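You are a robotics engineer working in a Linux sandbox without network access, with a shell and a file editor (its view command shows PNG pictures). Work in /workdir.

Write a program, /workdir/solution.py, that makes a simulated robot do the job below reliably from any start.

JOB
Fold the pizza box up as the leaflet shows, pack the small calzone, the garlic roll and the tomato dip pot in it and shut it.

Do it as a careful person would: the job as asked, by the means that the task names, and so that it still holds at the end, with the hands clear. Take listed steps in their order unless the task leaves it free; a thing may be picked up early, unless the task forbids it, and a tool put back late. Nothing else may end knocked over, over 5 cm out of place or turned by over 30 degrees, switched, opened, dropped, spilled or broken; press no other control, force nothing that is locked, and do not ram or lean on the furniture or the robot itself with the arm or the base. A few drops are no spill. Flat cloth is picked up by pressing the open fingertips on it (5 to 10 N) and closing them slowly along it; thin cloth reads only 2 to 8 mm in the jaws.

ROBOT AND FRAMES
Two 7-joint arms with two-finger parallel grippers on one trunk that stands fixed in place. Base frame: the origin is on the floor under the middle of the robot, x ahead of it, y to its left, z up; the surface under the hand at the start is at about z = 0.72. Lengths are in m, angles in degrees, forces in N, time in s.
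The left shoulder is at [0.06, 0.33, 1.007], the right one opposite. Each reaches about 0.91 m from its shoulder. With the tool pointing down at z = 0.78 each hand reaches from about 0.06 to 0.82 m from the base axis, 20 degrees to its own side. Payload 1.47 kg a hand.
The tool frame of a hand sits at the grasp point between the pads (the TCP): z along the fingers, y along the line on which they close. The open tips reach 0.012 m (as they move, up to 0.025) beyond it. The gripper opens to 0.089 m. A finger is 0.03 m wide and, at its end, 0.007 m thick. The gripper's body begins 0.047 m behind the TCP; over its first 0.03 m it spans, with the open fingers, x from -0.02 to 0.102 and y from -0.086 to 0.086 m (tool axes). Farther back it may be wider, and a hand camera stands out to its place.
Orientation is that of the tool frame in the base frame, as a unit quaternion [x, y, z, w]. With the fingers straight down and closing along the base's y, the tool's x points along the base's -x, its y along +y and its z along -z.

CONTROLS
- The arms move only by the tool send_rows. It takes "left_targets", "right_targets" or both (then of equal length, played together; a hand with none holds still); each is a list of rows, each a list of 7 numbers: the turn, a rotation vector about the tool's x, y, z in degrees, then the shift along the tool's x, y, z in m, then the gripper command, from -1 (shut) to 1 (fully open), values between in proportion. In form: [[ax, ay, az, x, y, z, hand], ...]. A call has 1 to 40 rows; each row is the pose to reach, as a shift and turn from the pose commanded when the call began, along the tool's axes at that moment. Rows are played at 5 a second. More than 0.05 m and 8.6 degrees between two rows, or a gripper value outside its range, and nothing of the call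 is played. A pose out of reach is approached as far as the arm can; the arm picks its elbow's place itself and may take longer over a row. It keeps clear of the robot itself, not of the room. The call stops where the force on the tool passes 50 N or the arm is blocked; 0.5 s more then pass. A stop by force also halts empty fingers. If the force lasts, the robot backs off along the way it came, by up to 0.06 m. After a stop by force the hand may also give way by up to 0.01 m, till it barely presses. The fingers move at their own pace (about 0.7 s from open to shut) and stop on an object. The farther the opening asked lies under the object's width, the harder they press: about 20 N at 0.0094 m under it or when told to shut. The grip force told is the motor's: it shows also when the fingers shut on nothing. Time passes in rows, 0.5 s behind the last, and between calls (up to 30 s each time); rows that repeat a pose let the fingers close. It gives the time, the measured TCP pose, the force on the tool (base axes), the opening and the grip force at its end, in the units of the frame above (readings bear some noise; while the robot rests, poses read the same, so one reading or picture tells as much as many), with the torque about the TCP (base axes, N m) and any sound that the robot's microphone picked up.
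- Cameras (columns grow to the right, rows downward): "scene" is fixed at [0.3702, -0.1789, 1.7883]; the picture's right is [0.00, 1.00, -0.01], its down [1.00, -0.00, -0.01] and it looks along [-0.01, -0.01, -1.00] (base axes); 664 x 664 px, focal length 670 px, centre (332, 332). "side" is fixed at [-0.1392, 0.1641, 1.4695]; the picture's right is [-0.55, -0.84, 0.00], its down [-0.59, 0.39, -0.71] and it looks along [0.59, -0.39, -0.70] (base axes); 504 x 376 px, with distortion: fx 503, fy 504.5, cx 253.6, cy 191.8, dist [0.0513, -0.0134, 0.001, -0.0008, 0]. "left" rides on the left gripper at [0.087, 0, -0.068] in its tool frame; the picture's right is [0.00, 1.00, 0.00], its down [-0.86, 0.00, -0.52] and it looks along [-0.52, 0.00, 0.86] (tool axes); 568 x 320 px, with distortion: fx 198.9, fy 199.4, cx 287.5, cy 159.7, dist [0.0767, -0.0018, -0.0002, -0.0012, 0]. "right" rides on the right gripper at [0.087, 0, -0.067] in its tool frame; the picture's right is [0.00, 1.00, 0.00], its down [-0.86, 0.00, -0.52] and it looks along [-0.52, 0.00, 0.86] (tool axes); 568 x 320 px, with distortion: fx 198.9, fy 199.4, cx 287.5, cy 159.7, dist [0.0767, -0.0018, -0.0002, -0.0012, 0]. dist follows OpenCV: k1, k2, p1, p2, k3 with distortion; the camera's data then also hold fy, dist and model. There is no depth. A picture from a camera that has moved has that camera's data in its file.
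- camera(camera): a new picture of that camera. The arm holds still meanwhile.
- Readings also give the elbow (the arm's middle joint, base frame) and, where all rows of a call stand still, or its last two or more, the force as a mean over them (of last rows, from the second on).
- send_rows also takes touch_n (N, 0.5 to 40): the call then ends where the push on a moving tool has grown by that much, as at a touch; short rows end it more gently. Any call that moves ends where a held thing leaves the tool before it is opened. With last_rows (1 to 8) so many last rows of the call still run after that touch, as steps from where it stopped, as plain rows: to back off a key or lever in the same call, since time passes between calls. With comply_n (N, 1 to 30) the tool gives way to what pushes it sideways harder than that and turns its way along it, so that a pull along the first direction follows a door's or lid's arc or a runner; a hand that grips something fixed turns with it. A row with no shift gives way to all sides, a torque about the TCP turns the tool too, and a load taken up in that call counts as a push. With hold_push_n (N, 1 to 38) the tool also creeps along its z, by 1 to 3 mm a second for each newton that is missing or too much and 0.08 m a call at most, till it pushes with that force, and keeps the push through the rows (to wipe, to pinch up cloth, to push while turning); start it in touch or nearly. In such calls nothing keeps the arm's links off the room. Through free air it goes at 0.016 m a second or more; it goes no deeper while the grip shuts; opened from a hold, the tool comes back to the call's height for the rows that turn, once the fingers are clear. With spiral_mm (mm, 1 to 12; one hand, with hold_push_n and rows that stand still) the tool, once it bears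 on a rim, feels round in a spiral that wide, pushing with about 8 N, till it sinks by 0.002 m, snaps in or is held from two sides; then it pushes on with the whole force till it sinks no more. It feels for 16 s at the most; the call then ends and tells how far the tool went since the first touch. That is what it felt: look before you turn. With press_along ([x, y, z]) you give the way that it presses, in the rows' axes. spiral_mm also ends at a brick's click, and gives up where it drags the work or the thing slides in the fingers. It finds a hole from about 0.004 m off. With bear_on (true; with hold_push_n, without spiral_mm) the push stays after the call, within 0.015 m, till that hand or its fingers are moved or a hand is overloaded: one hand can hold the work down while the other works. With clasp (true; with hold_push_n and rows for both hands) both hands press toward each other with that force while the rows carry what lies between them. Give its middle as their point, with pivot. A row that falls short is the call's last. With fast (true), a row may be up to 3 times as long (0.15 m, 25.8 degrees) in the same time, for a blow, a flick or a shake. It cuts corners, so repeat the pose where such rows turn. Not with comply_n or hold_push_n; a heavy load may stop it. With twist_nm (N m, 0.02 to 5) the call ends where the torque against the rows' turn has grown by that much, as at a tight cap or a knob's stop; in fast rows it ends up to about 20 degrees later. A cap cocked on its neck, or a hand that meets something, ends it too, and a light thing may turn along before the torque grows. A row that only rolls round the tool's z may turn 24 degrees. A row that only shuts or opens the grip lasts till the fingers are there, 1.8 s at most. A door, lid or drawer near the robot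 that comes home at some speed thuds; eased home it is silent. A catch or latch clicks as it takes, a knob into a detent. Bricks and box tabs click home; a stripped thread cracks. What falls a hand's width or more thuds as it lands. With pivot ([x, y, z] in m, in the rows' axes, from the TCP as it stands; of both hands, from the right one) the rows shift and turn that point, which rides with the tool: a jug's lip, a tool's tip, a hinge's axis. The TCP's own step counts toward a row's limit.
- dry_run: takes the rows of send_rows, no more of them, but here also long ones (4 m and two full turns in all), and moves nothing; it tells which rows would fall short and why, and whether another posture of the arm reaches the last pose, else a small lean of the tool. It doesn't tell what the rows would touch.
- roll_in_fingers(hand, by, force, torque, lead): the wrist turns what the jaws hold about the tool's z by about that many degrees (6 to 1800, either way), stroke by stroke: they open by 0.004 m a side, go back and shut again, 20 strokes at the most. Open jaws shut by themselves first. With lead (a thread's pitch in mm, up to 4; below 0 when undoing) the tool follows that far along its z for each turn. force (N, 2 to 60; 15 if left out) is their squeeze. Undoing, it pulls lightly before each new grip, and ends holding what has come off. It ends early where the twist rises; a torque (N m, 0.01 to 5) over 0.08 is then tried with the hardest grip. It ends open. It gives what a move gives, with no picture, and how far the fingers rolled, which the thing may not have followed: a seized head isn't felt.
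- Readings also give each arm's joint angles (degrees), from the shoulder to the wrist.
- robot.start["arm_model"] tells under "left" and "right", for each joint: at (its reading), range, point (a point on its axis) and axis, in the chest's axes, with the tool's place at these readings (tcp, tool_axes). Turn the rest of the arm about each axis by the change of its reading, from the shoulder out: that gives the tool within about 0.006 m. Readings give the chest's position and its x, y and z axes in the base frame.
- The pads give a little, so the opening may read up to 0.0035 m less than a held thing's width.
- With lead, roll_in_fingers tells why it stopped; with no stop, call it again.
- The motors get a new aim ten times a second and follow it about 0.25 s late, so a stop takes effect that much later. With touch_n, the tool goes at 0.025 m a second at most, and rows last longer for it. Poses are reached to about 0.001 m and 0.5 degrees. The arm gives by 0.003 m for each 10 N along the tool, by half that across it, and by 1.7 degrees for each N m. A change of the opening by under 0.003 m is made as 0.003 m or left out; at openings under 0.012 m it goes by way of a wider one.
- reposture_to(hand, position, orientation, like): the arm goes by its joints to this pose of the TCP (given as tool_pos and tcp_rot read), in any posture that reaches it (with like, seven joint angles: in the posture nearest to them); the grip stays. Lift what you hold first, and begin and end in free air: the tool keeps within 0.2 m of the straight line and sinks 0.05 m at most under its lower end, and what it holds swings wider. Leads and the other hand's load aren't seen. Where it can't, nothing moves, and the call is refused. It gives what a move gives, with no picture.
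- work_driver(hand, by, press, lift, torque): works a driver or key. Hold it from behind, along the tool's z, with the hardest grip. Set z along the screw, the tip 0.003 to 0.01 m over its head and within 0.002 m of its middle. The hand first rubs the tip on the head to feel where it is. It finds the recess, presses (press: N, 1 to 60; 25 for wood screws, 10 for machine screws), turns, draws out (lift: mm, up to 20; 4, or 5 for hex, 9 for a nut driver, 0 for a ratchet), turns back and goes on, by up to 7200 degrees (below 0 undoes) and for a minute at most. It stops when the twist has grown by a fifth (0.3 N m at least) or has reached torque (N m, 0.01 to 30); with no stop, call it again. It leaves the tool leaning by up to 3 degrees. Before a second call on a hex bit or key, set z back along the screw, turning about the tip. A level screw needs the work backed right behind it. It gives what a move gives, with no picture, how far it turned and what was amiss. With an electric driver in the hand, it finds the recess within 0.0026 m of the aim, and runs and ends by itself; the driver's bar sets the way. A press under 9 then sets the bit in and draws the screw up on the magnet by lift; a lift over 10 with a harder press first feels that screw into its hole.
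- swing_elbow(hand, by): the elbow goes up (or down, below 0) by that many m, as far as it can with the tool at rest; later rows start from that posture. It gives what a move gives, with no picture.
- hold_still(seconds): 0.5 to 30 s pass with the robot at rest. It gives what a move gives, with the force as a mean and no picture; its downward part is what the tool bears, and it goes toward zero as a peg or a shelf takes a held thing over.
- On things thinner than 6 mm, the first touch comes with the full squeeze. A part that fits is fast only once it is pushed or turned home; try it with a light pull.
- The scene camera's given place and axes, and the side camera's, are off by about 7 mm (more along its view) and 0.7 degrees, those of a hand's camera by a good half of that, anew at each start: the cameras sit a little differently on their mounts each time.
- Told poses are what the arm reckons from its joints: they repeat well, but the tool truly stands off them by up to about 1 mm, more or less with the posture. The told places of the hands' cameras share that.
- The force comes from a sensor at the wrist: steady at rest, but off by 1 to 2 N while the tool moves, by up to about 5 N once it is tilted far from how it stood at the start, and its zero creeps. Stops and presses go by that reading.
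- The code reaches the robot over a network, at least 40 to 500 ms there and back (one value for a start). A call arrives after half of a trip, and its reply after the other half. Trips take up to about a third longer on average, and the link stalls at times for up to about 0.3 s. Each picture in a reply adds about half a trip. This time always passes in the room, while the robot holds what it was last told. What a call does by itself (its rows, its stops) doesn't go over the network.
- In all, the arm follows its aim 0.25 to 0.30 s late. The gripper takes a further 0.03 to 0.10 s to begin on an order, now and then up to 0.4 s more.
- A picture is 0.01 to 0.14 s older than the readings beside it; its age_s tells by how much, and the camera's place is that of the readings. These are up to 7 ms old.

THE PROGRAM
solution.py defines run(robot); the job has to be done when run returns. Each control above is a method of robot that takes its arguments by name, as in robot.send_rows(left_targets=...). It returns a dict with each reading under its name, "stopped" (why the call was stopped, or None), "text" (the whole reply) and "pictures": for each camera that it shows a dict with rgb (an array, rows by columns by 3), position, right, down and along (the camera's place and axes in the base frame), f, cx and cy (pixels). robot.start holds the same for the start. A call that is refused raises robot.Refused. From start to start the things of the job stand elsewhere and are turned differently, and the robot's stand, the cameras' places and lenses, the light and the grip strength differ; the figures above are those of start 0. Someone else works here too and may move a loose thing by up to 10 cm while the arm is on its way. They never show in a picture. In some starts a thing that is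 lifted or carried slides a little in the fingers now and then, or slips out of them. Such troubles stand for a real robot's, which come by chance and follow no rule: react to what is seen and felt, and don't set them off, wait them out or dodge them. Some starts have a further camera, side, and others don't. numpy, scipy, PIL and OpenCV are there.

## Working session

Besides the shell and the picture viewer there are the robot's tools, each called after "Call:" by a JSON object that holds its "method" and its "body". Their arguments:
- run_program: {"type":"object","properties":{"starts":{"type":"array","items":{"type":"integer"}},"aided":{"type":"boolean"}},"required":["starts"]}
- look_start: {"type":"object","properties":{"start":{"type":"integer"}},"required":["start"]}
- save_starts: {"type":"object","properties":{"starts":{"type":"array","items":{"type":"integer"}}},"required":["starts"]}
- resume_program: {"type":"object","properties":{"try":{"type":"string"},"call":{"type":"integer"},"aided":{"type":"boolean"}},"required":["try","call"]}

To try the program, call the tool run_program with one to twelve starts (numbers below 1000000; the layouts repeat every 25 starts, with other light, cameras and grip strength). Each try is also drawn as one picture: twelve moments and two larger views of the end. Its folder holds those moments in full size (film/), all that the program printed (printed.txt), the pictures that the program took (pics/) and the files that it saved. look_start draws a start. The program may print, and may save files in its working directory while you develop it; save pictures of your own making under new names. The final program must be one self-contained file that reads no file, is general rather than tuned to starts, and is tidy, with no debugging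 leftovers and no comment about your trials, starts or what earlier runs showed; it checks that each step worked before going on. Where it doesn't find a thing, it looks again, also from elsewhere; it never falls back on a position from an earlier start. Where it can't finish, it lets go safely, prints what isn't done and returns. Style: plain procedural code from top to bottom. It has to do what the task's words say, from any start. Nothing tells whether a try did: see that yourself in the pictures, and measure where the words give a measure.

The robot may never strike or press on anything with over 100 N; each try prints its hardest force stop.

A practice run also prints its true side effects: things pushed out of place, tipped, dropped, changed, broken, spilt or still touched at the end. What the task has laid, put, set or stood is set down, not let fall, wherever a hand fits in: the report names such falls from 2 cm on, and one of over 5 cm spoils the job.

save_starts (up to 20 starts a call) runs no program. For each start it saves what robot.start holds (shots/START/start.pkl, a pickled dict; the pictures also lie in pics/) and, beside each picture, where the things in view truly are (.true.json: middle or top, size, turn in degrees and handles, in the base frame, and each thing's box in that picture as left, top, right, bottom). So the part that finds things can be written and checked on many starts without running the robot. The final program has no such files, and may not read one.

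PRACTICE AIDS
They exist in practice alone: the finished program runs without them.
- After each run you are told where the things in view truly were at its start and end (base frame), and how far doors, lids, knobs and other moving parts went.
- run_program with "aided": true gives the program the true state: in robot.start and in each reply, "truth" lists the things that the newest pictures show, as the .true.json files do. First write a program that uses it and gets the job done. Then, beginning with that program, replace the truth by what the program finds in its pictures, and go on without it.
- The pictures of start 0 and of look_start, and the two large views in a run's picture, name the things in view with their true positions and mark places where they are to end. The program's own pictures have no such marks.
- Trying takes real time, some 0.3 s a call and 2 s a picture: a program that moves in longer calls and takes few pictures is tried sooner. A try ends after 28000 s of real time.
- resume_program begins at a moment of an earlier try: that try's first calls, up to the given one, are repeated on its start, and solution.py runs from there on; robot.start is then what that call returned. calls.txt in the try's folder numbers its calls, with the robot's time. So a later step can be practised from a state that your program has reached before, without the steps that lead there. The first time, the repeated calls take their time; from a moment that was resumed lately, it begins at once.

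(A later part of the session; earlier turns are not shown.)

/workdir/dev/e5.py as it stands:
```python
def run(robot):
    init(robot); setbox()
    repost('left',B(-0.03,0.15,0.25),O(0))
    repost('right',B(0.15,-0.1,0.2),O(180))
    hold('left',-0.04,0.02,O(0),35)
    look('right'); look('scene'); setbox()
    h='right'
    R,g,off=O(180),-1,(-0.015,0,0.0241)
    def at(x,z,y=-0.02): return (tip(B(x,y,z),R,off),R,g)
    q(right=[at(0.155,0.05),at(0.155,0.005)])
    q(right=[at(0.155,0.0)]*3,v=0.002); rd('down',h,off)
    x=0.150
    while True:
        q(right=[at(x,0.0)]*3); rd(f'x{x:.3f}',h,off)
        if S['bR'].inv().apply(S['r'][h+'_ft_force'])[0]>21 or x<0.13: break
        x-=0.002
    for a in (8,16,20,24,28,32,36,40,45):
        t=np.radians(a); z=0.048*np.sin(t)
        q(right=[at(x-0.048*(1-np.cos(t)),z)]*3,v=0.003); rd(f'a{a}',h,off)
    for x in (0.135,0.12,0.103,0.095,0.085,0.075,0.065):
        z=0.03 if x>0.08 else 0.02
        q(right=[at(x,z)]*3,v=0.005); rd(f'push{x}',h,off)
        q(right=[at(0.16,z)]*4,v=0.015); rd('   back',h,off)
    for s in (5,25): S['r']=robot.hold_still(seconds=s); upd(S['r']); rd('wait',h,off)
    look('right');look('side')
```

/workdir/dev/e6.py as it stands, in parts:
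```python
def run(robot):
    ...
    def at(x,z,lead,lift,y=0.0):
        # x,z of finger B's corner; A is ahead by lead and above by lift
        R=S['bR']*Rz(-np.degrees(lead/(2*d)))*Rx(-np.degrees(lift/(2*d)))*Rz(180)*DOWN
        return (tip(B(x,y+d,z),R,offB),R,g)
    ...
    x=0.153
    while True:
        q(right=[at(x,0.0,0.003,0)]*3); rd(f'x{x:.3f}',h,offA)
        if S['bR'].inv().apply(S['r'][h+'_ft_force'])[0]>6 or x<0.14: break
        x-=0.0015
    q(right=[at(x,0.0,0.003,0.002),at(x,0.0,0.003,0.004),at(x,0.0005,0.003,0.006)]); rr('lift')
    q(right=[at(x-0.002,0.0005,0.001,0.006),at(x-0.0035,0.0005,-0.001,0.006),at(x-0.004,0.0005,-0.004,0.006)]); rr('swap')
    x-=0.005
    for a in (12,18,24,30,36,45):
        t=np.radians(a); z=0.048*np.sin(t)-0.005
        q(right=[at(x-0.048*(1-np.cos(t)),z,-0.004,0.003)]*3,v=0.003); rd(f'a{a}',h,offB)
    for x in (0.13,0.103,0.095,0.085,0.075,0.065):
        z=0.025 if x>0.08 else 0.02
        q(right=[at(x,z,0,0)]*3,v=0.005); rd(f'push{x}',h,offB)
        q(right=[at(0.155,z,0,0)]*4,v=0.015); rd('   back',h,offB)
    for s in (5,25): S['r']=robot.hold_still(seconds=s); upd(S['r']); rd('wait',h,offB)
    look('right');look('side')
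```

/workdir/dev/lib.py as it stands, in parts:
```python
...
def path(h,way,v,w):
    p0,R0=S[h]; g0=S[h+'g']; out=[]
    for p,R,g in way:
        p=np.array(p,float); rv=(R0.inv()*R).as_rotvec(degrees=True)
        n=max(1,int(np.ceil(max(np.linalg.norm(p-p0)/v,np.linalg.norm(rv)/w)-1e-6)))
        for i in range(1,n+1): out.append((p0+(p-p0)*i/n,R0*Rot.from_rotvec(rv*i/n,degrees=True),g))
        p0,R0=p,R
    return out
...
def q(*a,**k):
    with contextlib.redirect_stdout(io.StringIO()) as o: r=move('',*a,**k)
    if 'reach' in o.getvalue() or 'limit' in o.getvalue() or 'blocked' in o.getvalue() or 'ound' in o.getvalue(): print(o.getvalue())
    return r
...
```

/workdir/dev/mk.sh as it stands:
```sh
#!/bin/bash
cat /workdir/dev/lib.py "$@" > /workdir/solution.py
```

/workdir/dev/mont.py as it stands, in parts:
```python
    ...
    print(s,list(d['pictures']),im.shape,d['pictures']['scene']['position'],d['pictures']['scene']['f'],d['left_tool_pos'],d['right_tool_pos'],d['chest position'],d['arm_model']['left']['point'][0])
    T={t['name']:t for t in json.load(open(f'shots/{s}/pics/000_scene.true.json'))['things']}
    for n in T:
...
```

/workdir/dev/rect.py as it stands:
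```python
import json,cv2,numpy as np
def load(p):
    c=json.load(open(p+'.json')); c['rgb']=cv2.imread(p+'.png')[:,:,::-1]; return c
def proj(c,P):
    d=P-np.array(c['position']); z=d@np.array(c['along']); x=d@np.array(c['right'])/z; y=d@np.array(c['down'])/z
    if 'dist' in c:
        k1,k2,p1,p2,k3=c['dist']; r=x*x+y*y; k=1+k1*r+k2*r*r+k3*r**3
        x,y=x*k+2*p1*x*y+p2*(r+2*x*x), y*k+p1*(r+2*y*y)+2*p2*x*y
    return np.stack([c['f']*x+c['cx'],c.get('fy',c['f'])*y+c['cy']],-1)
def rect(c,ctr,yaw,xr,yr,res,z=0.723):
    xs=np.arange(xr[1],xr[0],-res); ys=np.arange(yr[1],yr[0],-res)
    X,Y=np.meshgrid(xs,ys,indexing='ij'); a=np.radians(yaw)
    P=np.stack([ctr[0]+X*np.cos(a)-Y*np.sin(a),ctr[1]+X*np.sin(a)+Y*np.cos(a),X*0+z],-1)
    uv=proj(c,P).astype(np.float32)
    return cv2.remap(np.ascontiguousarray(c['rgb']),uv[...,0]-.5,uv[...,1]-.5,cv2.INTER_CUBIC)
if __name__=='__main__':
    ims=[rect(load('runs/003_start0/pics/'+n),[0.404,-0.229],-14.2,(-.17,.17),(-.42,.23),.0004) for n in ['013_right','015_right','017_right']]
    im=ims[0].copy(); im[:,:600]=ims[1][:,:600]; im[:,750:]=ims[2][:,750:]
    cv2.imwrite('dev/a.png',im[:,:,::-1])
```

Call:
{"method": "run_program", "body": {"starts": [0], "aided": true}}

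```text
start 0: the program ran to its end; ended at 98 s after 36 calls; force stops 0; side effects: pizza box is still touched; picture: runs/013_start0/film.png
truly, at the start (base frame, m): pizza box middle [0.404, -0.229, 0.721], turned 166.0 degrees; small calzone middle [0.524, 0.097, 0.748], turned -84.0 degrees; pizza box inside top [0.404, -0.231, 0.723], turned 166.0 degrees; garlic roll middle [0.405, 0.086, 0.748], turned 96.0 degrees; tomato dip pot middle [0.323, 0.078, 0.748], turned -84.0 degrees; pizza box left side middle [0.526, -0.26, 0.721], turned to 0.0 degrees (shut 90.0, open 0.0); serving board middle [0.44, 0.089, 0.726], turned -84.0 degrees; box leaflet middle [0.797, -0.219, 0.853], turned -76.0 degrees; pizza box left back ear middle [0.494, -0.387, 0.721], turned to 0.0 degrees (shut 90.0, open 0.0); pizza box left front ear middle [0.559, -0.132, 0.721], turned to -0.0 degrees (shut 90.0, open 0.0); pizza box inner wall middle [0.45, -0.05, 0.721], turned to 0.0 degrees (shut 90.0, open 0.0); pizza box back wall middle [0.372, -0.356, 0.721], turned to 0.0 degrees (shut 90.0, open 0.0); pizza box wall top middle [0.444, -0.076, 0.721], turned to -0.0 degrees (shut 90.0, open 0.0); pizza box front wall middle [0.437, -0.103, 0.721], turned to -0.0 degrees (shut 90.0, open 0.0); pizza box right front ear middle [0.316, -0.07, 0.721], turned to -0.0 degrees (shut 90.0, open 0.0); pizza box left lid wing middle [0.453, -0.51, 0.721], turned to 0.0 degrees (shut 90.0, open 0.0)
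truly, at the end (base frame, m): pizza box middle [0.405, -0.233, 0.721], turned 166.0 degrees; small calzone middle [0.524, 0.097, 0.748], turned -84.0 degrees; pizza box inside top [0.404, -0.235, 0.723], turned 166.0 degrees; garlic roll middle [0.405, 0.086, 0.748], turned 96.0 degrees; tomato dip pot middle [0.323, 0.078, 0.748], turned -84.0 degrees; pizza box left side middle [0.525, -0.264, 0.73], turned to 19.7 degrees (shut 90.0, open 0.0); pizza box right side middle [0.283, -0.202, 0.722], turned to 0.1 degrees (shut 90.0, open 0.0); pizza box back wall middle [0.373, -0.36, 0.721], turned to 0.0 degrees (shut 90.0, open 0.0); pizza box left front ear middle [0.557, -0.135, 0.73], turned to -0.0 degrees (shut 90.0, open 0.0); pizza box front wall middle [0.437, -0.106, 0.721], turned to 0.0 degrees (shut 90.0, open 0.0); pizza box left back ear middle [0.493, -0.39, 0.73], turned to 0.0 degrees (shut 90.0, open 0.0); pizza box right back ear middle [0.251, -0.329, 0.722], turned to 0.1 degrees (shut 90.0, open 0.0); pizza box right front ear middle [0.315, -0.074, 0.722], turned to 0.0 degrees (shut 90.0, open 0.0); pizza box wall top middle [0.443, -0.08, 0.722], turned to -0.0 degrees (shut 90.0, open 0.0); pizza box inner wall middle [0.45, -0.054, 0.722], turned to -0.0 degrees (shut 90.0, open 0.0); box leaflet middle [0.797, -0.219, 0.853], turned -76.0 degrees
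truly, parts that move: pizza box left side turns from 90 (shut) to 0 (open) degrees: 0 at the start, 0 to 47.2 on the way, 19.7 at the end; pizza box left back ear turns from 90 (shut) to 0 (open) degrees: 0 at the start, 0 to 0 on the way, 0 at the end; pizza box left front ear turns from 90 (shut) to 0 (open) degrees: -0 at the start, -0 to -0 on the way, -0 at the end; pizza box inner wall turns from 90 (shut) to 0 (open) degrees: 0 at the start, 0 to 0 on the way, -0 at the end; pizza box back wall turns from 90 (shut) to 0 (open) degrees: 0 at the start, 0 to 0 on the way, 0 at the end; pizza box wall top turns from 90 (shut) to 0 (open) degrees: -0 at the start, -0 to -0 on the way, -0 at the end; pizza box front wall turns from 90 (shut) to 0 (open) degrees: -0 at the start, -0 to -0 on the way, 0 at the end; pizza box right front ear turns from 90 (shut) to 0 (open) degrees: -0 at the start, -0 to -0 on the way, 0 at the end
repost left [39.3, 12.8, 10.8, 100.9, -2.7, 66.5, -143.1] [ 0.0009  0.0011 -0.0005] None
repost right [15.6, 2.6, -20.0, 122.1, 1.4, 55.5, 8.8] [ 0.0001 -0.0005 -0.0001] None
hold t=8.8 l at [-41.5  -1.2  31.3] err [-1.5 -1.2  0.3] F [-0.2 -0.   0. ] w 0.0 16.3 
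hold t=11.0 l at [-39.9  -3.   27. ] err [ 0.1 -3.  -4. ] F [-5.   5.6 18.2] w 0.0 13.5 
down A [154.9 -28.6   0.5] [-0.5  0.3  0.6] 
down B [157.9  28.3   0.2] [-0.5  0.3  0.6] 
x0.153 [150.8 -28.5   0.2] [ 0.6 -0.   1.6] 
x0.151 [149.6 -28.9   0.2] [3.1 0.5 1.3] 
x0.150 [149.5 -29.    0.1] [ 5.  -0.4  0.7] 
x0.148 [149.7 -29.1   1. ] [ 8.1  0.4 -0.2] Lside=1
lift A [148.8 -29.3   7. ] [ 6.7 -1.2 -1.7] Lside=8
lift B [151.7  27.2   0.8] [ 6.7 -1.2 -1.7] Lside=8
swap A [152.4 -29.5   7.4] [ 9.2  0.3 -1.4] Lside=8
swap B [149.1  27.1   1. ] [ 9.2  0.3 -1.4] Lside=8
a12 [147.9  27.2   4.3] [10.   0.3 -3. ] Lside=12
a18 [146.4  26.9   9.1] [ 9.5  0.4 -3. ] Lside=18
a24 [144.7  27.   14.4] [ 9.6 -0.9 -2. ] Lside=24
a30 [141.9  26.9  19.6] [ 9.3 -0.9 -1.5] Lside=32
a36 [139.2  26.8  23.9] [ 8.9 -0.4 -0.2] Lside=38
a45 [134.2  26.9  29.7] [ 7.6 -1.1  0.6] Lside=47
push0.13 [135.3  27.5  28.1] [ 8.4 -1.2  3.3] Lside=45
   back [149.6  28.7  21.6] [-0.3 -0.1  0.4] Lside=22
push0.103 [102.9  28.9  25.2] [-0.1 -0.2  0.5] Lside=22
   back [154.2  29.1  25.5] [-0.6  0.2  0.2] Lside=22
push0.095 [94.8 29.5 24.7] [-0.4 -0.3  0.4] Lside=22
   back [154.9  29.1  24.8] [-0.3  0.1  0.3] Lside=22
push0.085 [85.2 28.9 24.8] [-0.1  0.2  0.9] Lside=22
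   back [154.8  29.3  24.9] [ 0.  -0.2  0.2] Lside=22
push0.075 [74.7 29.5 19.9] [-0.3 -0.1  0.8] Lside=22
   back [154.8  29.3  19.6] [-0.3 -0.2  0.2] Lside=20
push0.065 [65.  29.3 19.9] [-0.2  0.4  0.4] Lside=20
   back [154.5  28.5  19.7] [-0.6  0.3  0.5] Lside=20
wait [154.4  28.6  19.7] [-0.3  0.3  0.4] Lside=20
wait [154.5  28.5  19.7] [-0.5  0.3  0.3] Lside=20
```

```bash
cd /workdir
python3 - <<'E'
s=open('dev/e6.py').read()
s=s.replace("for x in (0.13,0.103,0.095,0.085,0.075,0.065):","for x in (0.12,0.103,0.095,0.085,0.075,0.065):").replace("z=0.025 if x>0.08 else 0.02","z=0.03 if x>0.08 else 0.02").replace("(12,18,24,30,36,45)","(12,24,36,45)")
s=s.replace("q(right=[at(0.155,z,0,0)]*4,v=0.015)","q(right=[at(0.155,0.022,0,0)]*4,v=0.015)")
open('dev/e6.py','w').write(s)
E
dev/mk.sh dev/e6.py
```

```text
(no output)
```

Call:
{"method": "run_program", "body": {"starts": [0], "aided": true}}

```text
start 0: the program ran to its end; ended at 96 s after 34 calls; force stops 1, the hardest at 50 N; side effects: none; picture: runs/014_start0/film.png
truly, at the start (base frame, m): pizza box middle [0.404, -0.229, 0.721], turned 166.0 degrees; small calzone middle [0.524, 0.097, 0.748], turned -84.0 degrees; pizza box inside top [0.404, -0.231, 0.723], turned 166.0 degrees; garlic roll middle [0.405, 0.086, 0.748], turned 96.0 degrees; tomato dip pot middle [0.323, 0.078, 0.748], turned -84.0 degrees; pizza box left side middle [0.526, -0.26, 0.721], turned to 0.0 degrees (shut 90.0, open 0.0); serving board middle [0.44, 0.089, 0.726], turned -84.0 degrees; box leaflet middle [0.797, -0.219, 0.853], turned -76.0 degrees; pizza box left back ear middle [0.494, -0.387, 0.721], turned to 0.0 degrees (shut 90.0, open 0.0); pizza box left front ear middle [0.559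, -0.132, 0.721], turned to -0.0 degrees (shut 90.0, open 0.0); pizza box inner wall middle [0.45, -0.05, 0.721], turned to 0.0 degrees (shut 90.0, open 0.0); pizza box back wall middle [0.372, -0.356, 0.721], turned to 0.0 degrees (shut 90.0, open 0.0); pizza box wall top middle [0.444, -0.076, 0.721], turned to -0.0 degrees (shut 90.0, open 0.0); pizza box front wall middle [0.437, -0.103, 0.721], turned to -0.0 degrees (shut 90.0, open 0.0); pizza box right front ear middle [0.316, -0.07, 0.721], turned to -0.0 degrees (shut 90.0, open 0.0); pizza box left lid wing middle [0.453, -0.51, 0.721], turned to 0.0 degrees (shut 90.0, open 0.0)
truly, at the end (base frame, m): pizza box middle [0.397, -0.232, 0.721], turned 166.0 degrees; small calzone middle [0.524, 0.097, 0.748], turned -84.0 degrees; pizza box inside top [0.397, -0.234, 0.723], turned 166.0 degrees; garlic roll middle [0.405, 0.086, 0.748], turned 96.0 degrees; tomato dip pot middle [0.323, 0.078, 0.748], turned -84.0 degrees; pizza box left side middle [0.503, -0.258, 0.745], turned to 72.9 degrees (shut 90.0, open 0.0); pizza box right side middle [0.275, -0.202, 0.722], turned to 0.1 degrees (shut 90.0, open 0.0); pizza box back wall middle [0.366, -0.359, 0.721], turned to 0.0 degrees (shut 90.0, open 0.0); pizza box front wall middle [0.429, -0.105, 0.722], turned to 0.0 degrees (shut 90.0, open 0.0); pizza box left front ear middle [0.535, -0.129, 0.744], turned to -0.6 degrees (shut 90.0, open 0.0); pizza box left back ear middle [0.472, -0.384, 0.744], turned to -0.6 degrees (shut 90.0, open 0.0); pizza box right back ear middle [0.245, -0.329, 0.722], turned to 0.1 degrees (shut 90.0, open 0.0); pizza box right front ear middle [0.307, -0.074, 0.722], turned to 0.0 degrees (shut 90.0, open 0.0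); pizza box wall top middle [0.435, -0.078, 0.722], turned to -0.0 degrees (shut 90.0, open 0.0); pizza box inner wall middle [0.441, -0.052, 0.722], turned to -0.0 degrees (shut 90.0, open 0.0); box leaflet middle [0.797, -0.219, 0.853], turned -76.0 degrees
truly, parts that move: pizza box left side turns from 90 (shut) to 0 (open) degrees: 0 at the start, 0 to 135.3 on the way, 72.9 at the end; pizza box left back ear turns from 90 (shut) to 0 (open) degrees: 0 at the start, -1.7 to 0 on the way, -0.6 at the end; pizza box left front ear turns from 90 (shut) to 0 (open) degrees: -0 at the start, -1.7 to -0 on the way, -0.6 at the end; pizza box inner wall turns from 90 (shut) to 0 (open) degrees: 0 at the start, 0 to 0 on the way, -0 at the end; pizza box back wall turns from 90 (shut) to 0 (open) degrees: 0 at the start, 0 to 0 on the way, 0 at the end; pizza box wall top turns from 90 (shut) to 0 (open) degrees: -0 at the start, -0 to -0 on the way, -0 at the end; pizza box front wall turns from 90 (shut) to 0 (open) degrees: -0 at the start, -0 to -0 on the way, 0 at the end; pizza box right front ear turns from 90 (shut) to 0 (open) degrees: -0 at the start, -0 to -0 on the way, 0 at the end
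repost left [39.3, 12.8, 10.8, 100.9, -2.7, 66.5, -143.1] [ 0.0009  0.0011 -0.0005] None
repost right [15.6, 2.6, -20.0, 122.1, 1.4, 55.5, 8.8] [ 0.0001 -0.0005 -0.0001] None
hold t=8.8 l at [-41.5  -1.2  31.3] err [-1.5 -1.2  0.3] F [-0.2 -0.   0. ] w 0.0 16.3 
hold t=11.0 l at [-39.9  -3.   27. ] err [ 0.1 -3.  -4. ] F [-5.   5.6 18.2] w 0.0 13.5 
down A [154.9 -28.6   0.5] [-0.5  0.3  0.6] 
down B [157.9  28.3   0.2] [-0.5  0.3  0.6] 
x0.153 [150.8 -28.5   0.2] [ 0.6 -0.   1.6] 
x0.151 [149.6 -28.9   0.2] [3.1 0.5 1.3] 
x0.150 [149.5 -29.    0.1] [ 5.  -0.4  0.7] 
x0.148 [149.7 -29.1   1. ] [ 8.1  0.4 -0.2] Lside=1
lift A [148.8 -29.3   7. ] [ 6.7 -1.2 -1.7] Lside=8
lift B [151.7  27.2   0.8] [ 6.7 -1.2 -1.7] Lside=8
swap A [152.4 -29.5   7.4] [ 9.2  0.3 -1.4] Lside=8
swap B [149.1  27.1   1. ] [ 9.2  0.3 -1.4] Lside=8
a12 [147.9  27.2   4.3] [10.   0.3 -3. ] Lside=12
a24 [144.5  27.   14.6] [ 9.4 -0.  -1.5] Lside=25
a36 [139.2  27.   24.2] [ 8.2 -0.4 -0.3] Lside=38
a45 [134.   27.   29.8] [ 7.3 -1.3  0.9] Lside=47
push0.12 [126.9  28.1  35.4] [ 9.3 -0.5  5.8] Lside=58
   back [147.6  28.6  15.4] [-0.6  0.   0.4] Lside=27
push0.103 [106.8  28.9  34. ] [ 4.8 -0.9  3.3] Lside=84
   back [154.5  28.7  22.1] [-0.1 -0.   0.4] Lside=41
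push0.095 [99.2 28.9 32.3] [5.1 0.3 1. ] Lside=96
   back [155.1  28.7  22.2] [-0.4  0.1  0.4] Lside=48
push0.085 [88.5 28.2 31.5] [ 6.4  0.9 -0.3] Lside=114
   back [155.1  28.4  22.7] [0.  0.4 0.8] Lside=58
push0.075 [81.  28.1 23.1] [ 9.1 -0.   2.6] Lbackear=-2 Lfrontear=-2 Lside=135
   back [149.   29.3  18.1] [-0.3 -0.1  0.8] Lbackear=-1 Lfrontear=-1 Lside=70
 t=62.0 r at [92.9 -0.1 49.7] err [12.9 -0.1  6.7] F [2.1 0.1 5.4] w 0.05 0.5 Lbackear=-1 Lfrontear=-1 Lside=128 stopped in row 18 (left hand): the force on the tool passed its limit at 50 N (the readings are from after the stop); the commanded pose is now the me

push0.065 [78.1 28.4 26.6] [2.1 0.1 5.4] Lbackear=-1 Lfrontear=-1 Lside=128
   back [154.4  27.5  20. ] [-0.8 -0.3  0.7] Lbackear=-1 Lfrontear=-1 Lside=73
wait [154.3  27.4  20. ] [-0.6 -0.2  0.8] Lbackear=-1 Lfrontear=-1 Lside=73
wait [154.3  27.4  20. ] [-0.7 -0.2  0.7] Lbackear=-1 Lfrontear=-1 Lside=73
```

```bash
cd /workdir
cat > dev/maps.py <<'E'
import sys; sys.path.insert(0,'dev')
from rect import *
ims=[]
for s in range(25):
    c=load(f'shots/{s}/pics/000_scene')
    im=rect(c,[0,0],0,(0.0,0.95),(-0.8,0.45),0.004,0.72)[:,:,::-1].copy()
    im=np.clip(im*1.3,0,255).astype(np.uint8)
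    P=lambda x,y:(int((0.45-y)/.004),int((0.95-x)/.004))
    for x in (0.2,0.4,0.6): cv2.line(im,P(x,0.45),P(x,-0.8),(255,255,0),1)
    for y in (0,-0.33): cv2.line(im,P(0,y),P(0.95,y),(255,255,0),1)
    cv2.circle(im,P(0.06,0.33),int(0.71/.004),(0,0,255),1)
    cv2.putText(im,str(s),(5,25),0,.8,(0,0,255),2); ims.append(im)
cv2.imwrite('dev/a.png',np.vstack([np.hstack(ims[i*5:i*5+5]) for i in range(5)]))
E
python3 dev/maps.py
```

```text
(no output)
```

View /workdir/dev/a.png

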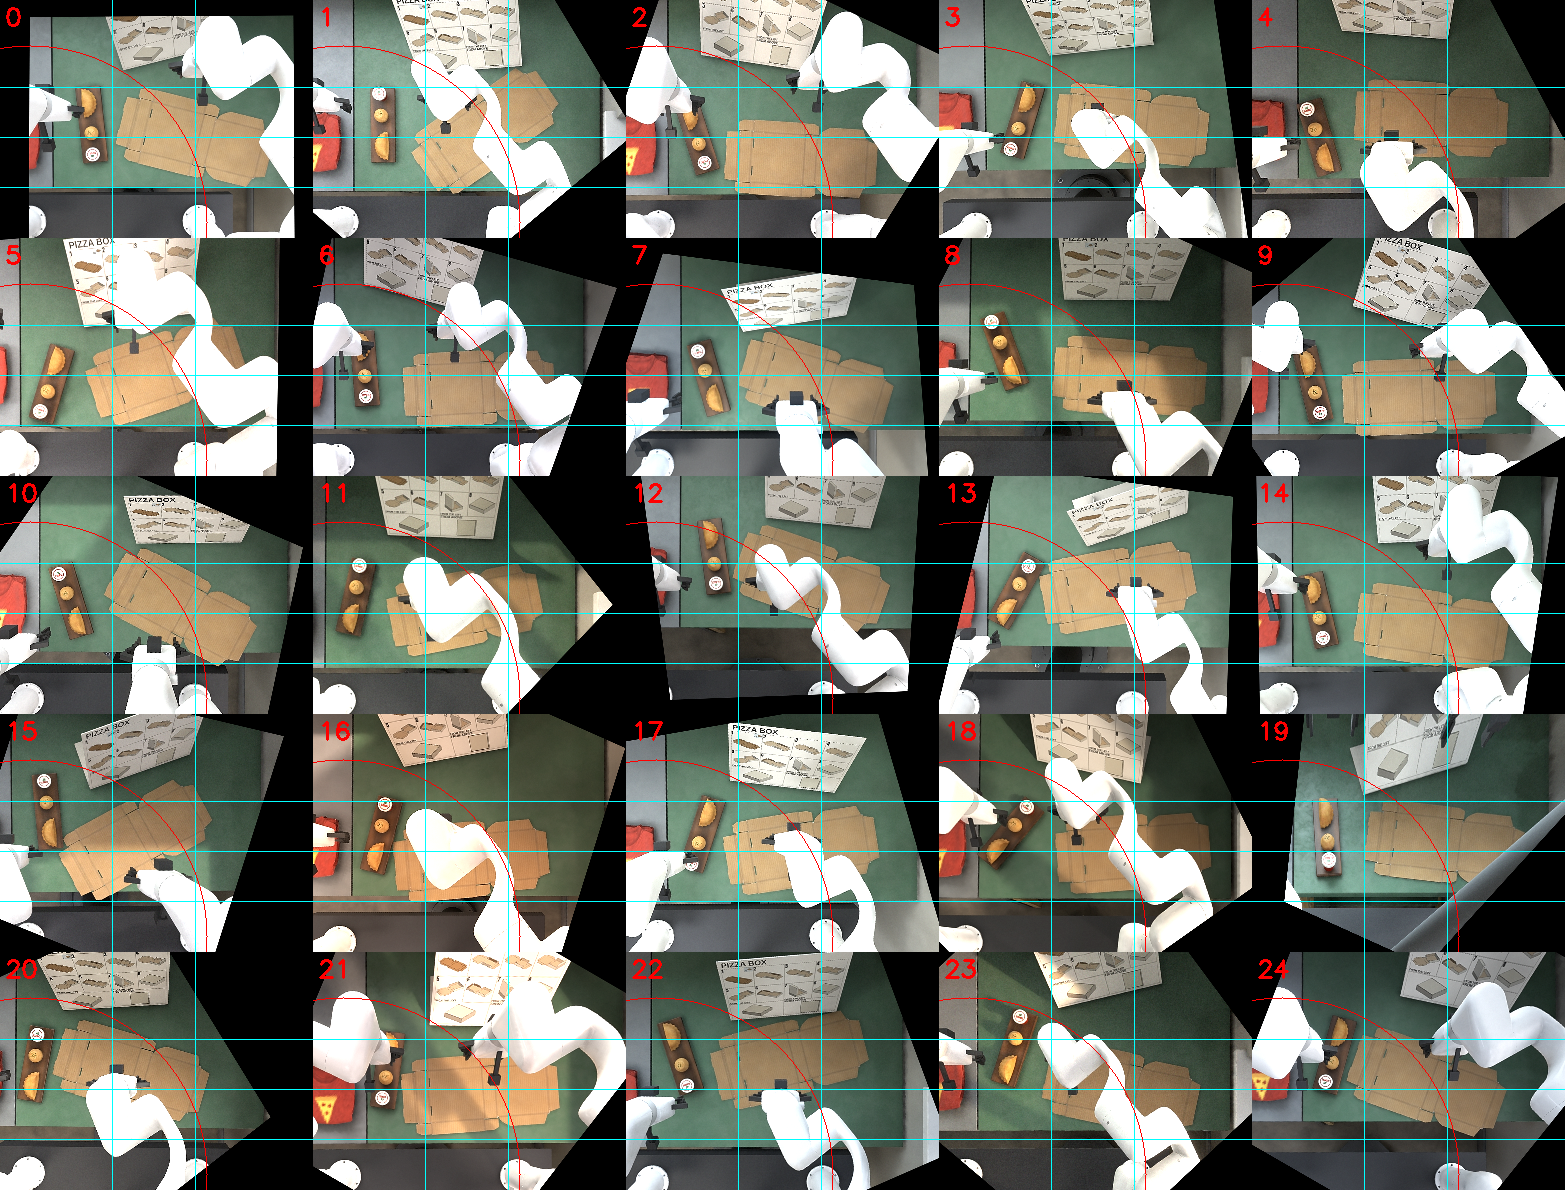

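```bash
cd /workdir
cat > dev/core.py <<'E'
import numpy as np
from scipy.spatial.transform import Rotation as Rot

TABLE_Z = 0.72
CARD = 0.003
SHOULDER = {"left": np.array([0.06, 0.33]), "right": np.array([0.06, -0.33])}
SIDE = {"left": 1, "right": -1}
OTHER = {"left": "right", "right": "left"}
FULL_OPEN = 0.0888
HALF_FINGER = 0.015
UP = np.array([0.0, 0.0, 1.0])
S = {}


class Trouble(Exception):
    pass


def turn(axis, degrees):
    return Rot.from_rotvec(np.asarray(axis, float) * degrees, degrees=True)


def flat(degrees):
    a = np.radians(degrees)
    return np.array([np.cos(a), np.sin(a), 0.0])


def heading_of(v):
    return np.degrees(np.arctan2(v[1], v[0]))


def wrap(degrees):
    return (degrees + 180) % 360 - 180


def tip_length(opening):
    return np.sqrt(0.0533 ** 2 - (opening / 2 - 0.0097) ** 2) - 0.0283


def box_turn(box=None):
    return turn(UP, (S["box"] if box is None else box)[2])


def to_base(point, box=None):
    box = S["box"] if box is None else box
    return np.array([box[0], box[1], TABLE_Z]) + box_turn(box).apply(point)


def to_box(point):
    return box_turn().inv().apply(np.asarray(point) - [S["box"][0], S["box"][1], TABLE_Z])


def hand_turn(heading, lean=0.0, toward=0.0):
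    """Fingers down, the camera's side toward heading, the wrist leaning toward `toward`."""
    return turn(flat(toward + 90), lean) * turn(UP, heading) * turn([1, 0, 0], 180)


def tip_pose(point, rot, opening, x=0.0, y=0.0, box=None):
    """The pose that puts the point (x, y) of the fingertips' plane at a point of the box frame."""
    rot = box_turn(box) * rot
    return to_base(point, box) - rot.apply([x, y, tip_length(opening)]), rot, opening


def measured(hand):
    reply = S["reply"]
    return np.array(reply[hand + "_tool_pos"]), Rot.from_quat(reply[hand + "_tcp_rot"])


def force(hand):
    return box_turn().inv().apply(S["reply"][hand + "_ft_force"])


def sync(hand):
    pos, rot = measured(hand)
    _, aim, opening = S[hand]
    S[hand] = pos, aim if (aim.inv() * rot).magnitude() < 0.012 else rot, opening


def rows_through(hand, poses, step):
    pos, rot, opening = S[hand]
    rows = []
    for pose in poses:
        spin = (rot.inv() * pose[1]).as_rotvec(degrees=True)
        count = int(max(np.linalg.norm(pose[0] - pos) / step, np.linalg.norm(spin) / 8) + 0.999) or 1
        for share in np.arange(1, count + 1) / count:
            rows.append((pos + (pose[0] - pos) * share, rot * turn(spin, share), pose[2]))
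        pos, rot, opening = pose
    return rows


def move(left=None, right=None, step=0.04, **options):
    rows = {hand: rows_through(hand, poses, step) for hand, poses in (("left", left), ("right", right)) if poses}
    count = max(len(r) for r in rows.values())
    for first in range(0, count, 40):
        targets, last = {}, {}
        for hand, r in rows.items():
            pos, rot, _ = S[hand]
            part = [r[min(i, len(r) - 1)] for i in range(first, min(first + 40, count))]
            targets[hand + "_targets"] = [
                [*(rot.inv() * q).as_rotvec(degrees=True).tolist(), *rot.inv().apply(p - pos).tolist(),
                 float(np.clip(2 * w / FULL_OPEN - 1, -1, 1))] for p, q, w in part]
            last[hand] = part[-1]
        reply = S["reply"] = S["robot"].send_rows(**targets, **options)
        S.update(last)
        dev_after(reply, rows)
        short = "out of reach" in reply["text"]
        if reply["stopped"] or short:
            overload = "limit" in (reply["stopped"] or "")
            for hand in SIDE if overload else rows:
                sync(hand)
            if short or overload or "touch_n" not in options:
                raise Trouble("a move was cut short: " + (reply["stopped"] or "out of reach"))
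            return True
    return False


def move_one(hand, poses, **options):
    return move(**{hand: poses}, **options)


def shifted(hand, by, opening=None):
    pos, rot, now = S[hand]
    return pos + by, rot, now if opening is None else opening


def rise(hand, height):
    pos = S[hand][0]
    if pos[2] < TABLE_Z + height - 0.005:
        move_one(hand, [shifted(hand, UP * (TABLE_Z + height - pos[2]))], step=0.03)
    sync(hand)


def wrist_roll(hand, pos, rot):
    """The camera's heading, counted from the line that runs from the shoulder to the hand."""
    return wrap(heading_of(rot.apply([1, 0, 0])) - heading_of(pos[:2] - SHOULDER[hand]))


def travel(hand, pose, height=0.16):
    """Up, across and down to a pose, turning the way that the wrist allows."""
    rise(hand, height)
    pos, rot, _ = S[hand]
    goal = pose[0].copy()
    goal[2] = max(goal[2], TABLE_Z + height)
    h0, h1 = (heading_of(r.apply([1, 0, 0])) for r in (rot, pose[1]))
    rolled = wrist_roll(hand, goal, pose[1]) - wrist_roll(hand, pos, rot)
    spin = rolled + wrap(h1 - h0 - rolled)
    rest = (rot.inv() * turn(UP, -spin) * pose[1]).as_rotvec(degrees=True)
    count = int(max(np.linalg.norm(goal - pos) / 0.045, (abs(spin) + np.linalg.norm(rest)) / 8)) + 1
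    way = [(pos + (goal - pos) * s, turn(UP, spin * s) * rot * turn(rest, s), pose[2])
           for s in np.arange(1, count + 1) / count]
    move_one(hand, way + [pose], step=0.046)
    sync(hand)


def reposture(hand, pos, rot):
    bearing = heading_of(pos[:2] - SHOULDER[hand])
    like = [-SIDE[hand] * bearing, -10, 0, 110, 0, 70, SIDE[hand] * wrist_roll(hand, pos, rot)]
    S["reply"] = S["robot"].reposture_to(hand=hand, position=pos.tolist(), orientation=rot.as_quat().tolist(),
                                        like=[float(a) for a in like])
    S[hand] = (*measured(hand), S[hand][2])
E
cat > dev/devaid.py <<'E'

# ---- development aids
np.set_printoptions(precision=4, suppress=True, linewidth=200)
T = {}
def dev_after(r, rows=()):
    t = r.get('truth') or []
    S['seen'] = [x['name'] for x in t]
    for x in t: T[x['name']] = x
    for l in r['text'].split('\n'):
        if not l.startswith(('stops so far','time_s','left_','right_','chest','left joints','right joints','truth','taken')) and 'changed by as much' not in l: print('   !', l[:230])
def angles():
    return ' '.join(f"{n[10:].replace('left ','L').replace('right ','R').replace(' ','')}={T[n]['now']:.0f}" for n in sorted(S['seen']) if 'now' in T[n] and abs(T[n]['now'])>0.7)
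def rd(tag, h=None):
    s=''
    if h:
        p,R=measured(h); s=f"{(to_box(p+R.apply([0,0,tip_length(S['reply'][h+'_width'])]))*1000).round(0)} F{force(h).round(1)} w{S['reply'][h+'_width']*1000:.1f}"
    print(tag, s, angles())
def shot(c):
    r=S['robot'].camera(camera=c); dev_after(r); return r['pictures'][c]
def true_box(cams=('scene',)):
    for c in cams+('side','left','right'):
        shot(c)
        if 'pizza box' in S['seen']: break
    b=T['pizza box']; c=np.array(b['centre'][:2]); yaw=wrap(b['yaw']-180)
    v=[]
    for n,p in (('back wall',(0,-.1065)),('front wall',(0,.1066)),('left side',(.1015,0)),('right side',(-.1015,0))):
        n='pizza box '+n
        if n in S['seen']: v.append(wrap(heading_of(np.array(T[n]['pivot'][:2])-c)-heading_of(p)-yaw))
    S['box']=np.array([*c,yaw+(np.clip(np.mean(v),-.5,.5) if v else 0)])
    print('box',S['box'].round(3),angles())
def begin(robot):
    S['robot']=robot; S['reply']=robot.start; dev_after(robot.start)
    for h in SIDE: S[h]=(*measured(h),robot.start[h+'_width'])
E
cat > dev/steps.py <<'E'

def park(hand):
    travel(hand, (np.array([0.36, SIDE[hand] * 0.52, TABLE_Z + 0.30]), hand_turn(0), S[hand][2]), 0.2)


def holder_pose(hand, x, y, z, opening=0.03, lean=30, box=None):
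    """Leaning back toward its own side, the hand rests on the lower corners of its fingertips."""
    rot = hand_turn(-90 * SIDE[hand], lean, 90 * SIDE[hand])
    return tip_pose([x, y, z], rot, opening, x=-HALF_FINGER, box=box)


def hold_down(hand, x, y, push=18, **shape):
    travel(hand, holder_pose(hand, x, y, 0.07, **shape))
    move_one(hand, [holder_pose(hand, x, y, CARD + 0.003, **shape)], step=0.02)
    down = S[hand][1].inv().apply(-UP).tolist()
    move_one(hand, [S[hand]] * 8, hold_push_n=push, press_along=down, bear_on=True)
    rd('held', hand)


def slide_box(goal, spots=(0.06, -0.13)):
    start = S["box"].copy()
    spot = dict(zip(SIDE, spots))
    for hand in SIDE:
        travel(hand, holder_pose(hand, 0, spot[hand], 0.07))
    move(**{h: [holder_pose(h, 0, spot[h], CARD + 0.003)] for h in SIDE}, step=0.02)
    move(**{h: [holder_pose(h, 0, spot[h], 0.0)] * 2 for h in SIDE}, step=0.002)
    rd('slide', 'left'); rd('slide', 'right')
    change = np.asarray(goal) - start
    count = int(max(np.linalg.norm(change[:2]) / 0.01, abs(change[2]) / 3)) + 1
    move(**{h: [holder_pose(h, 0, spot[h], 0.0, box=start + change * (i + 1) / count) for i in range(count)]
            for h in SIDE})
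    move(**{h: [shifted(h, UP * 0.07)] for h in SIDE}, step=0.02)


def flap_pose(hinge, out, heading, reach, z, lead=0.0, lift=0.0):
    """Both fingers' narrow faces stand `reach` outside a crease, the second finger's tip at height z.
    The first finger is `lead` nearer to the crease and `lift` higher."""
    opening, half = 0.05, 0.0285
    o, t = flat(out), flat(out + 90)
    rot = turn(UP, -np.degrees(lead / (2 * half))) * turn(o, -np.degrees(lift / (2 * half))) * hand_turn(heading)
    facing = np.sign(o @ flat(heading))
    point = np.array([*hinge, z]) + o * reach + t * half
    return tip_pose(point, rot, opening, x=-facing * HALF_FINGER, y=-facing * half)


def catch_edge(hand, hinge, out, heading, length):
    """Gets one fingertip lower than the edge of a flat panel; returns how far the push is aimed inside the edge."""
    def at(reach, z, lead, lift=0.0):
        return flap_pose(hinge, out, heading, reach, z, lead, lift)
    travel(hand, at(length + 0.011, 0.06, 0.003))
    move_one(hand, [at(length + 0.011, 0.004, 0.003)] * 2, step=0.02)
    sync(hand)
    rest = force(hand)
    move_one(hand, [at(length + 0.011, 0.0, 0.003)], step=0.002)
    rd('down', hand)
    reach, push = length + 0.007, 0.0
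    while push < 6.5:
        reach -= np.clip((8 - push) * 0.0004, 0.0008, 0.003)
        if reach < length - 0.014:
            raise Trouble("the panel's edge was not felt")
        move_one(hand, [at(reach, 0.0, 0.003)] * 2)
        push = (force(hand) - rest) @ flat(out)
    rd(f'edge {reach-length:.4f}', hand)
    move_one(hand, [at(reach, 0, 0.003, 0.002), at(reach, 0, 0.003, 0.004), at(reach, 0.0005, 0.003, 0.006),
                    at(reach - 0.002, 0.0005, 0.001, 0.006), at(reach - 0.0035, 0.0005, -0.001, 0.006),
                    at(reach - 0.004, 0.0005, -0.004, 0.006)])
    rd('swap', hand)
    return length - reach + 0.005


def fold_flap(hand, hinge, out, heading, length, angle=135):
    preload = catch_edge(hand, hinge, out, heading, length)
    def arc(a):
        c, s = np.cos(np.radians(a)), np.sin(np.radians(a))
        level = np.interp(a, [25, 50], [1, 0])
        if a <= 90:
            reach = length * c - np.interp(a, [30, 90], [preload, 0.002])
            z = length * s - np.interp(a, [20, 90], [0.005, 0.012])
        else:
            r = length - 0.012
            reach, z = r * c - 0.002 * s, r * s + 0.002 * c
        return flap_pose(hinge, out, heading, reach, z, -0.004 * level, 0.003 * level)
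    move_one(hand, [arc(a) for a in range(12, 60, 4)]); rd('arc', hand)
    move_one(hand, [arc(a) for a in range(60, angle + 1, 5)]); rd('over', hand)
    return arc
E
cat > dev/main.py <<'E'

def run(robot):
    begin(robot); true_box()
    for h in SIDE:
        reposture(h, np.array([0.36, SIDE[h]*0.45, 1.05]), hand_turn(0))
    slide_box([0.39,-0.24,0]); true_box()
    rise('right',0.16); park('right')
    hold_down('left',-0.06,0.0)
    arc=fold_flap('right',(0.1015,0),0,0,0.048)
    for a in (145,155,165):
        move_one('right',[arc(a)]*3,step=0.003); rd(a,'right')
    move_one('right',[arc(a) for a in range(150,49,-10)]+[arc(50)]*3); rd('back','right')
    rise('right',0.16); rise('left',0.16)
    travel('left',flap_pose((-0.1015,0),180,0,0.06,0.15)); true_box()
    hold_down('right',0.06,0.0)
    arc=fold_flap('left',(-0.1015,0),180,0,0.048)
    move_one('left',[arc(a) for a in range(130,49,-10)]+[arc(50)]*3); rd('back','left')
    for i in range(2):
        move_one('left',[arc(a) for a in range(55,136,10)]); rd('over','left')
        move_one('left',[arc(a) for a in range(130,49,-10)]+[arc(50)]*3); rd('back','left')
    move_one('left',[arc(a) for a in range(55,136,10)]); robot.hold_still(seconds=30)
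    move_one('left',[arc(a) for a in range(130,49,-10)]+[arc(50)]*3); rd('back after wait','left')
    rise('left',0.16); rise('right',0.16); true_box()
    print(S['reply']['left_joint angles'],S['reply']['right_joint angles'])
E
cat > dev/mk2.sh <<'E'
#!/bin/bash
cd /workdir/dev; cat core.py devaid.py steps.py ${1:-main.py} > ../solution.py
E
chmod +x dev/mk2.sh; dev/mk2.sh
```

```text
(no output)
```

Call:
{"method": "run_program", "body": {"starts": [0], "aided": true}}

```text
start 0: the program crashed; ended at 58 s after 31 calls; force stops 0; side effects: pizza box is still touched; pizza box left side is still touched; picture: runs/015_start0/film.png
truly, at the start (base frame, m): pizza box middle [0.404, -0.229, 0.721], turned 166.0 degrees; small calzone middle [0.524, 0.097, 0.748], turned -84.0 degrees; pizza box inside top [0.404, -0.231, 0.723], turned 166.0 degrees; garlic roll middle [0.405, 0.086, 0.748], turned 96.0 degrees; tomato dip pot middle [0.323, 0.078, 0.748], turned -84.0 degrees; pizza box left side middle [0.526, -0.26, 0.721], turned to 0.0 degrees (shut 90.0, open 0.0); serving board middle [0.44, 0.089, 0.726], turned -84.0 degrees; box leaflet middle [0.797, -0.219, 0.853], turned -76.0 degrees; pizza box left back ear middle [0.494, -0.387, 0.721], turned to 0.0 degrees (shut 90.0, open 0.0); pizza box left front ear middle [0.559, -0.132, 0.721], turned to -0.0 degrees (shut 90.0, open 0.0); pizza box inner wall middle [0.45, -0.05, 0.721], turned to 0.0 degrees (shut 90.0, open 0.0); pizza box back wall middle [0.372, -0.356, 0.721], turned to 0.0 degrees (shut 90.0, open 0.0); pizza box wall top middle [0.444, -0.076, 0.721], turned to -0.0 degrees (shut 90.0, open 0.0); pizza box front wall middle [0.437, -0.103, 0.721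], turned to -0.0 degrees (shut 90.0, open 0.0); pizza box right front ear middle [0.316, -0.07, 0.721], turned to -0.0 degrees (shut 90.0, open 0.0); pizza box left lid wing middle [0.453, -0.51, 0.721], turned to 0.0 degrees (shut 90.0, open 0.0)
truly, at the end (base frame, m): pizza box middle [0.4, -0.237, 0.721], turned 169.0 degrees; small calzone middle [0.524, 0.097, 0.748], turned -84.0 degrees; pizza box inside top [0.399, -0.239, 0.723], turned 169.0 degrees; garlic roll middle [0.405, 0.086, 0.748], turned 96.0 degrees; tomato dip pot middle [0.323, 0.078, 0.748], turned -84.0 degrees; pizza box left side middle [0.488, -0.255, 0.743], turned to 117.5 degrees (shut 90.0, open 0.0); pizza box right side middle [0.276, -0.213, 0.722], turned to 1.4 degrees (shut 90.0, open 0.0); pizza box left front ear middle [0.517, -0.126, 0.744], turned to -6.9 degrees (shut 90.0, open 0.0); pizza box left back ear middle [0.466, -0.383, 0.744], turned to -6.9 degrees (shut 90.0, open 0.0); pizza box back wall middle [0.374, -0.366, 0.722], turned to 0.1 degrees (shut 90.0, open 0.0); pizza box front wall middle [0.425, -0.109, 0.722], turned to 0.2 degrees (shut 90.0, open 0.0); pizza box right back ear middle [0.251, -0.341, 0.722], turned to 0.1 degrees (shut 90.0, open 0.0); pizza box right front ear middle [0.302, -0.083, 0.722], turned to 0.0 degrees (shut 90.0, open 0.0); pizza box wall top middle [0.43, -0.082, 0.722], turned to -0.0 degrees (shut 90.0, open 0.0); pizza box inner wall middle [0.436, -0.056, 0.722], turned to -0.0 degrees (shut 90.0, open 0.0); pizza box lid middle [0.349, -0.489, 0.722], turned to -0.1 degrees (shut 90.0, open 0.0)
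truly, parts that move: pizza box left side turns from 90 (shut) to 0 (open) degrees: 0 at the start, 0 to 144.3 on the way, 117.5 at the end; pizza box left back ear turns from 90 (shut) to 0 (open) degrees: 0 at the start, -21.2 to 0.1 on the way, -6.9 at the end; pizza box left front ear turns from 90 (shut) to 0 (open) degrees: -0 at the start, -21.2 to -0 on the way, -6.9 at the end; pizza box inner wall turns from 90 (shut) to 0 (open) degrees: 0 at the start, 0 to 0 on the way, -0 at the end; pizza box back wall turns from 90 (shut) to 0 (open) degrees: 0 at the start, 0 to 0.1 on the way, 0.1 at the end; pizza box wall top turns from 90 (shut) to 0 (open) degrees: -0 at the start, -0 to -0 on the way, -0 at the end; pizza box front wall turns from 90 (shut) to 0 (open) degrees: -0 at the start, -0 to 0.3 on the way, 0.2 at the end; pizza box right front ear turns from 90 (shut) to 0 (open) degrees: -0 at the start, -0 to -0 on the way, 0 at the end
box [  0.404  -0.229 -14.299] 
slide [ 1. 48. 10.] F[-3.9  0.2  5.4] w30.0 
slide [  -0. -117.   10.] F[-2.2 -0.3 10.2] w30.5 
box [  0.405  -0.236 -12.071] 
held [-58. -14.  10.] F[-5.6  4.5 17.8] w30.8 
down [175.  -0.   0.] F[-0.3  0.1  0.7] w49.7 
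edge -0.0016 [166.  -1.   2.] F[ 6.6 -0.  -0.2] w49.7 Lside=2
swap [166.   0.   5.] F[ 8.1 -0.2 -2.2] w49.7 Lside=7
arc [143.   0.  34.] F[7.1 0.1 0.8] w49.7 Lside=50 Rside=1
over [93.  0. 29.] F[ 2.9 -0.4  6.2] w50.0 Lside=127 Rside=1
145 [90.  1. 25.] F[ 2.7 -1.   8.7] w50.5 Lbackear=-2 Lfrontear=-2 Lside=135 Rside=1
155 [89.  1. 23.] F[ 2.8 -2.  14.2] w51.6 Lbackear=-10 Lfrontear=-10 Lside=140 Rside=1
165 [88.  1. 20.] F[ 2.5 -1.9 19.3] w52.9 Lbackear=-21 Lfrontear=-21 Lside=144 Rside=1
   ! stopped in row 5 (right hand): the held thing left the tool; the commanded pose is now the measured one
Traceback (most recent call last):
  File "solution.py", line 290, in run
    move_one('right',[arc(a) for a in range(150,49,-10)]+[arc(50)]*3); rd('back','right')
    ~~~~~~~~^^^^^^^^^^^^^^^^^^^^^^^^^^^^^^^^^^^^^^^^^^^^^^^^^^^^^^^^^
  File "solution.py", line 118, in move_one
    return move(**{hand: poses}, **options)
  File "solution.py", line 112, in move
    raise Trouble("a move was cut short: " + (reply["stopped"] or "out of reach"))
<run_path>.Trouble: a move was cut short: stopped in row 5 (right hand): the held thing left the tool; the commanded pose is now the measured one
```

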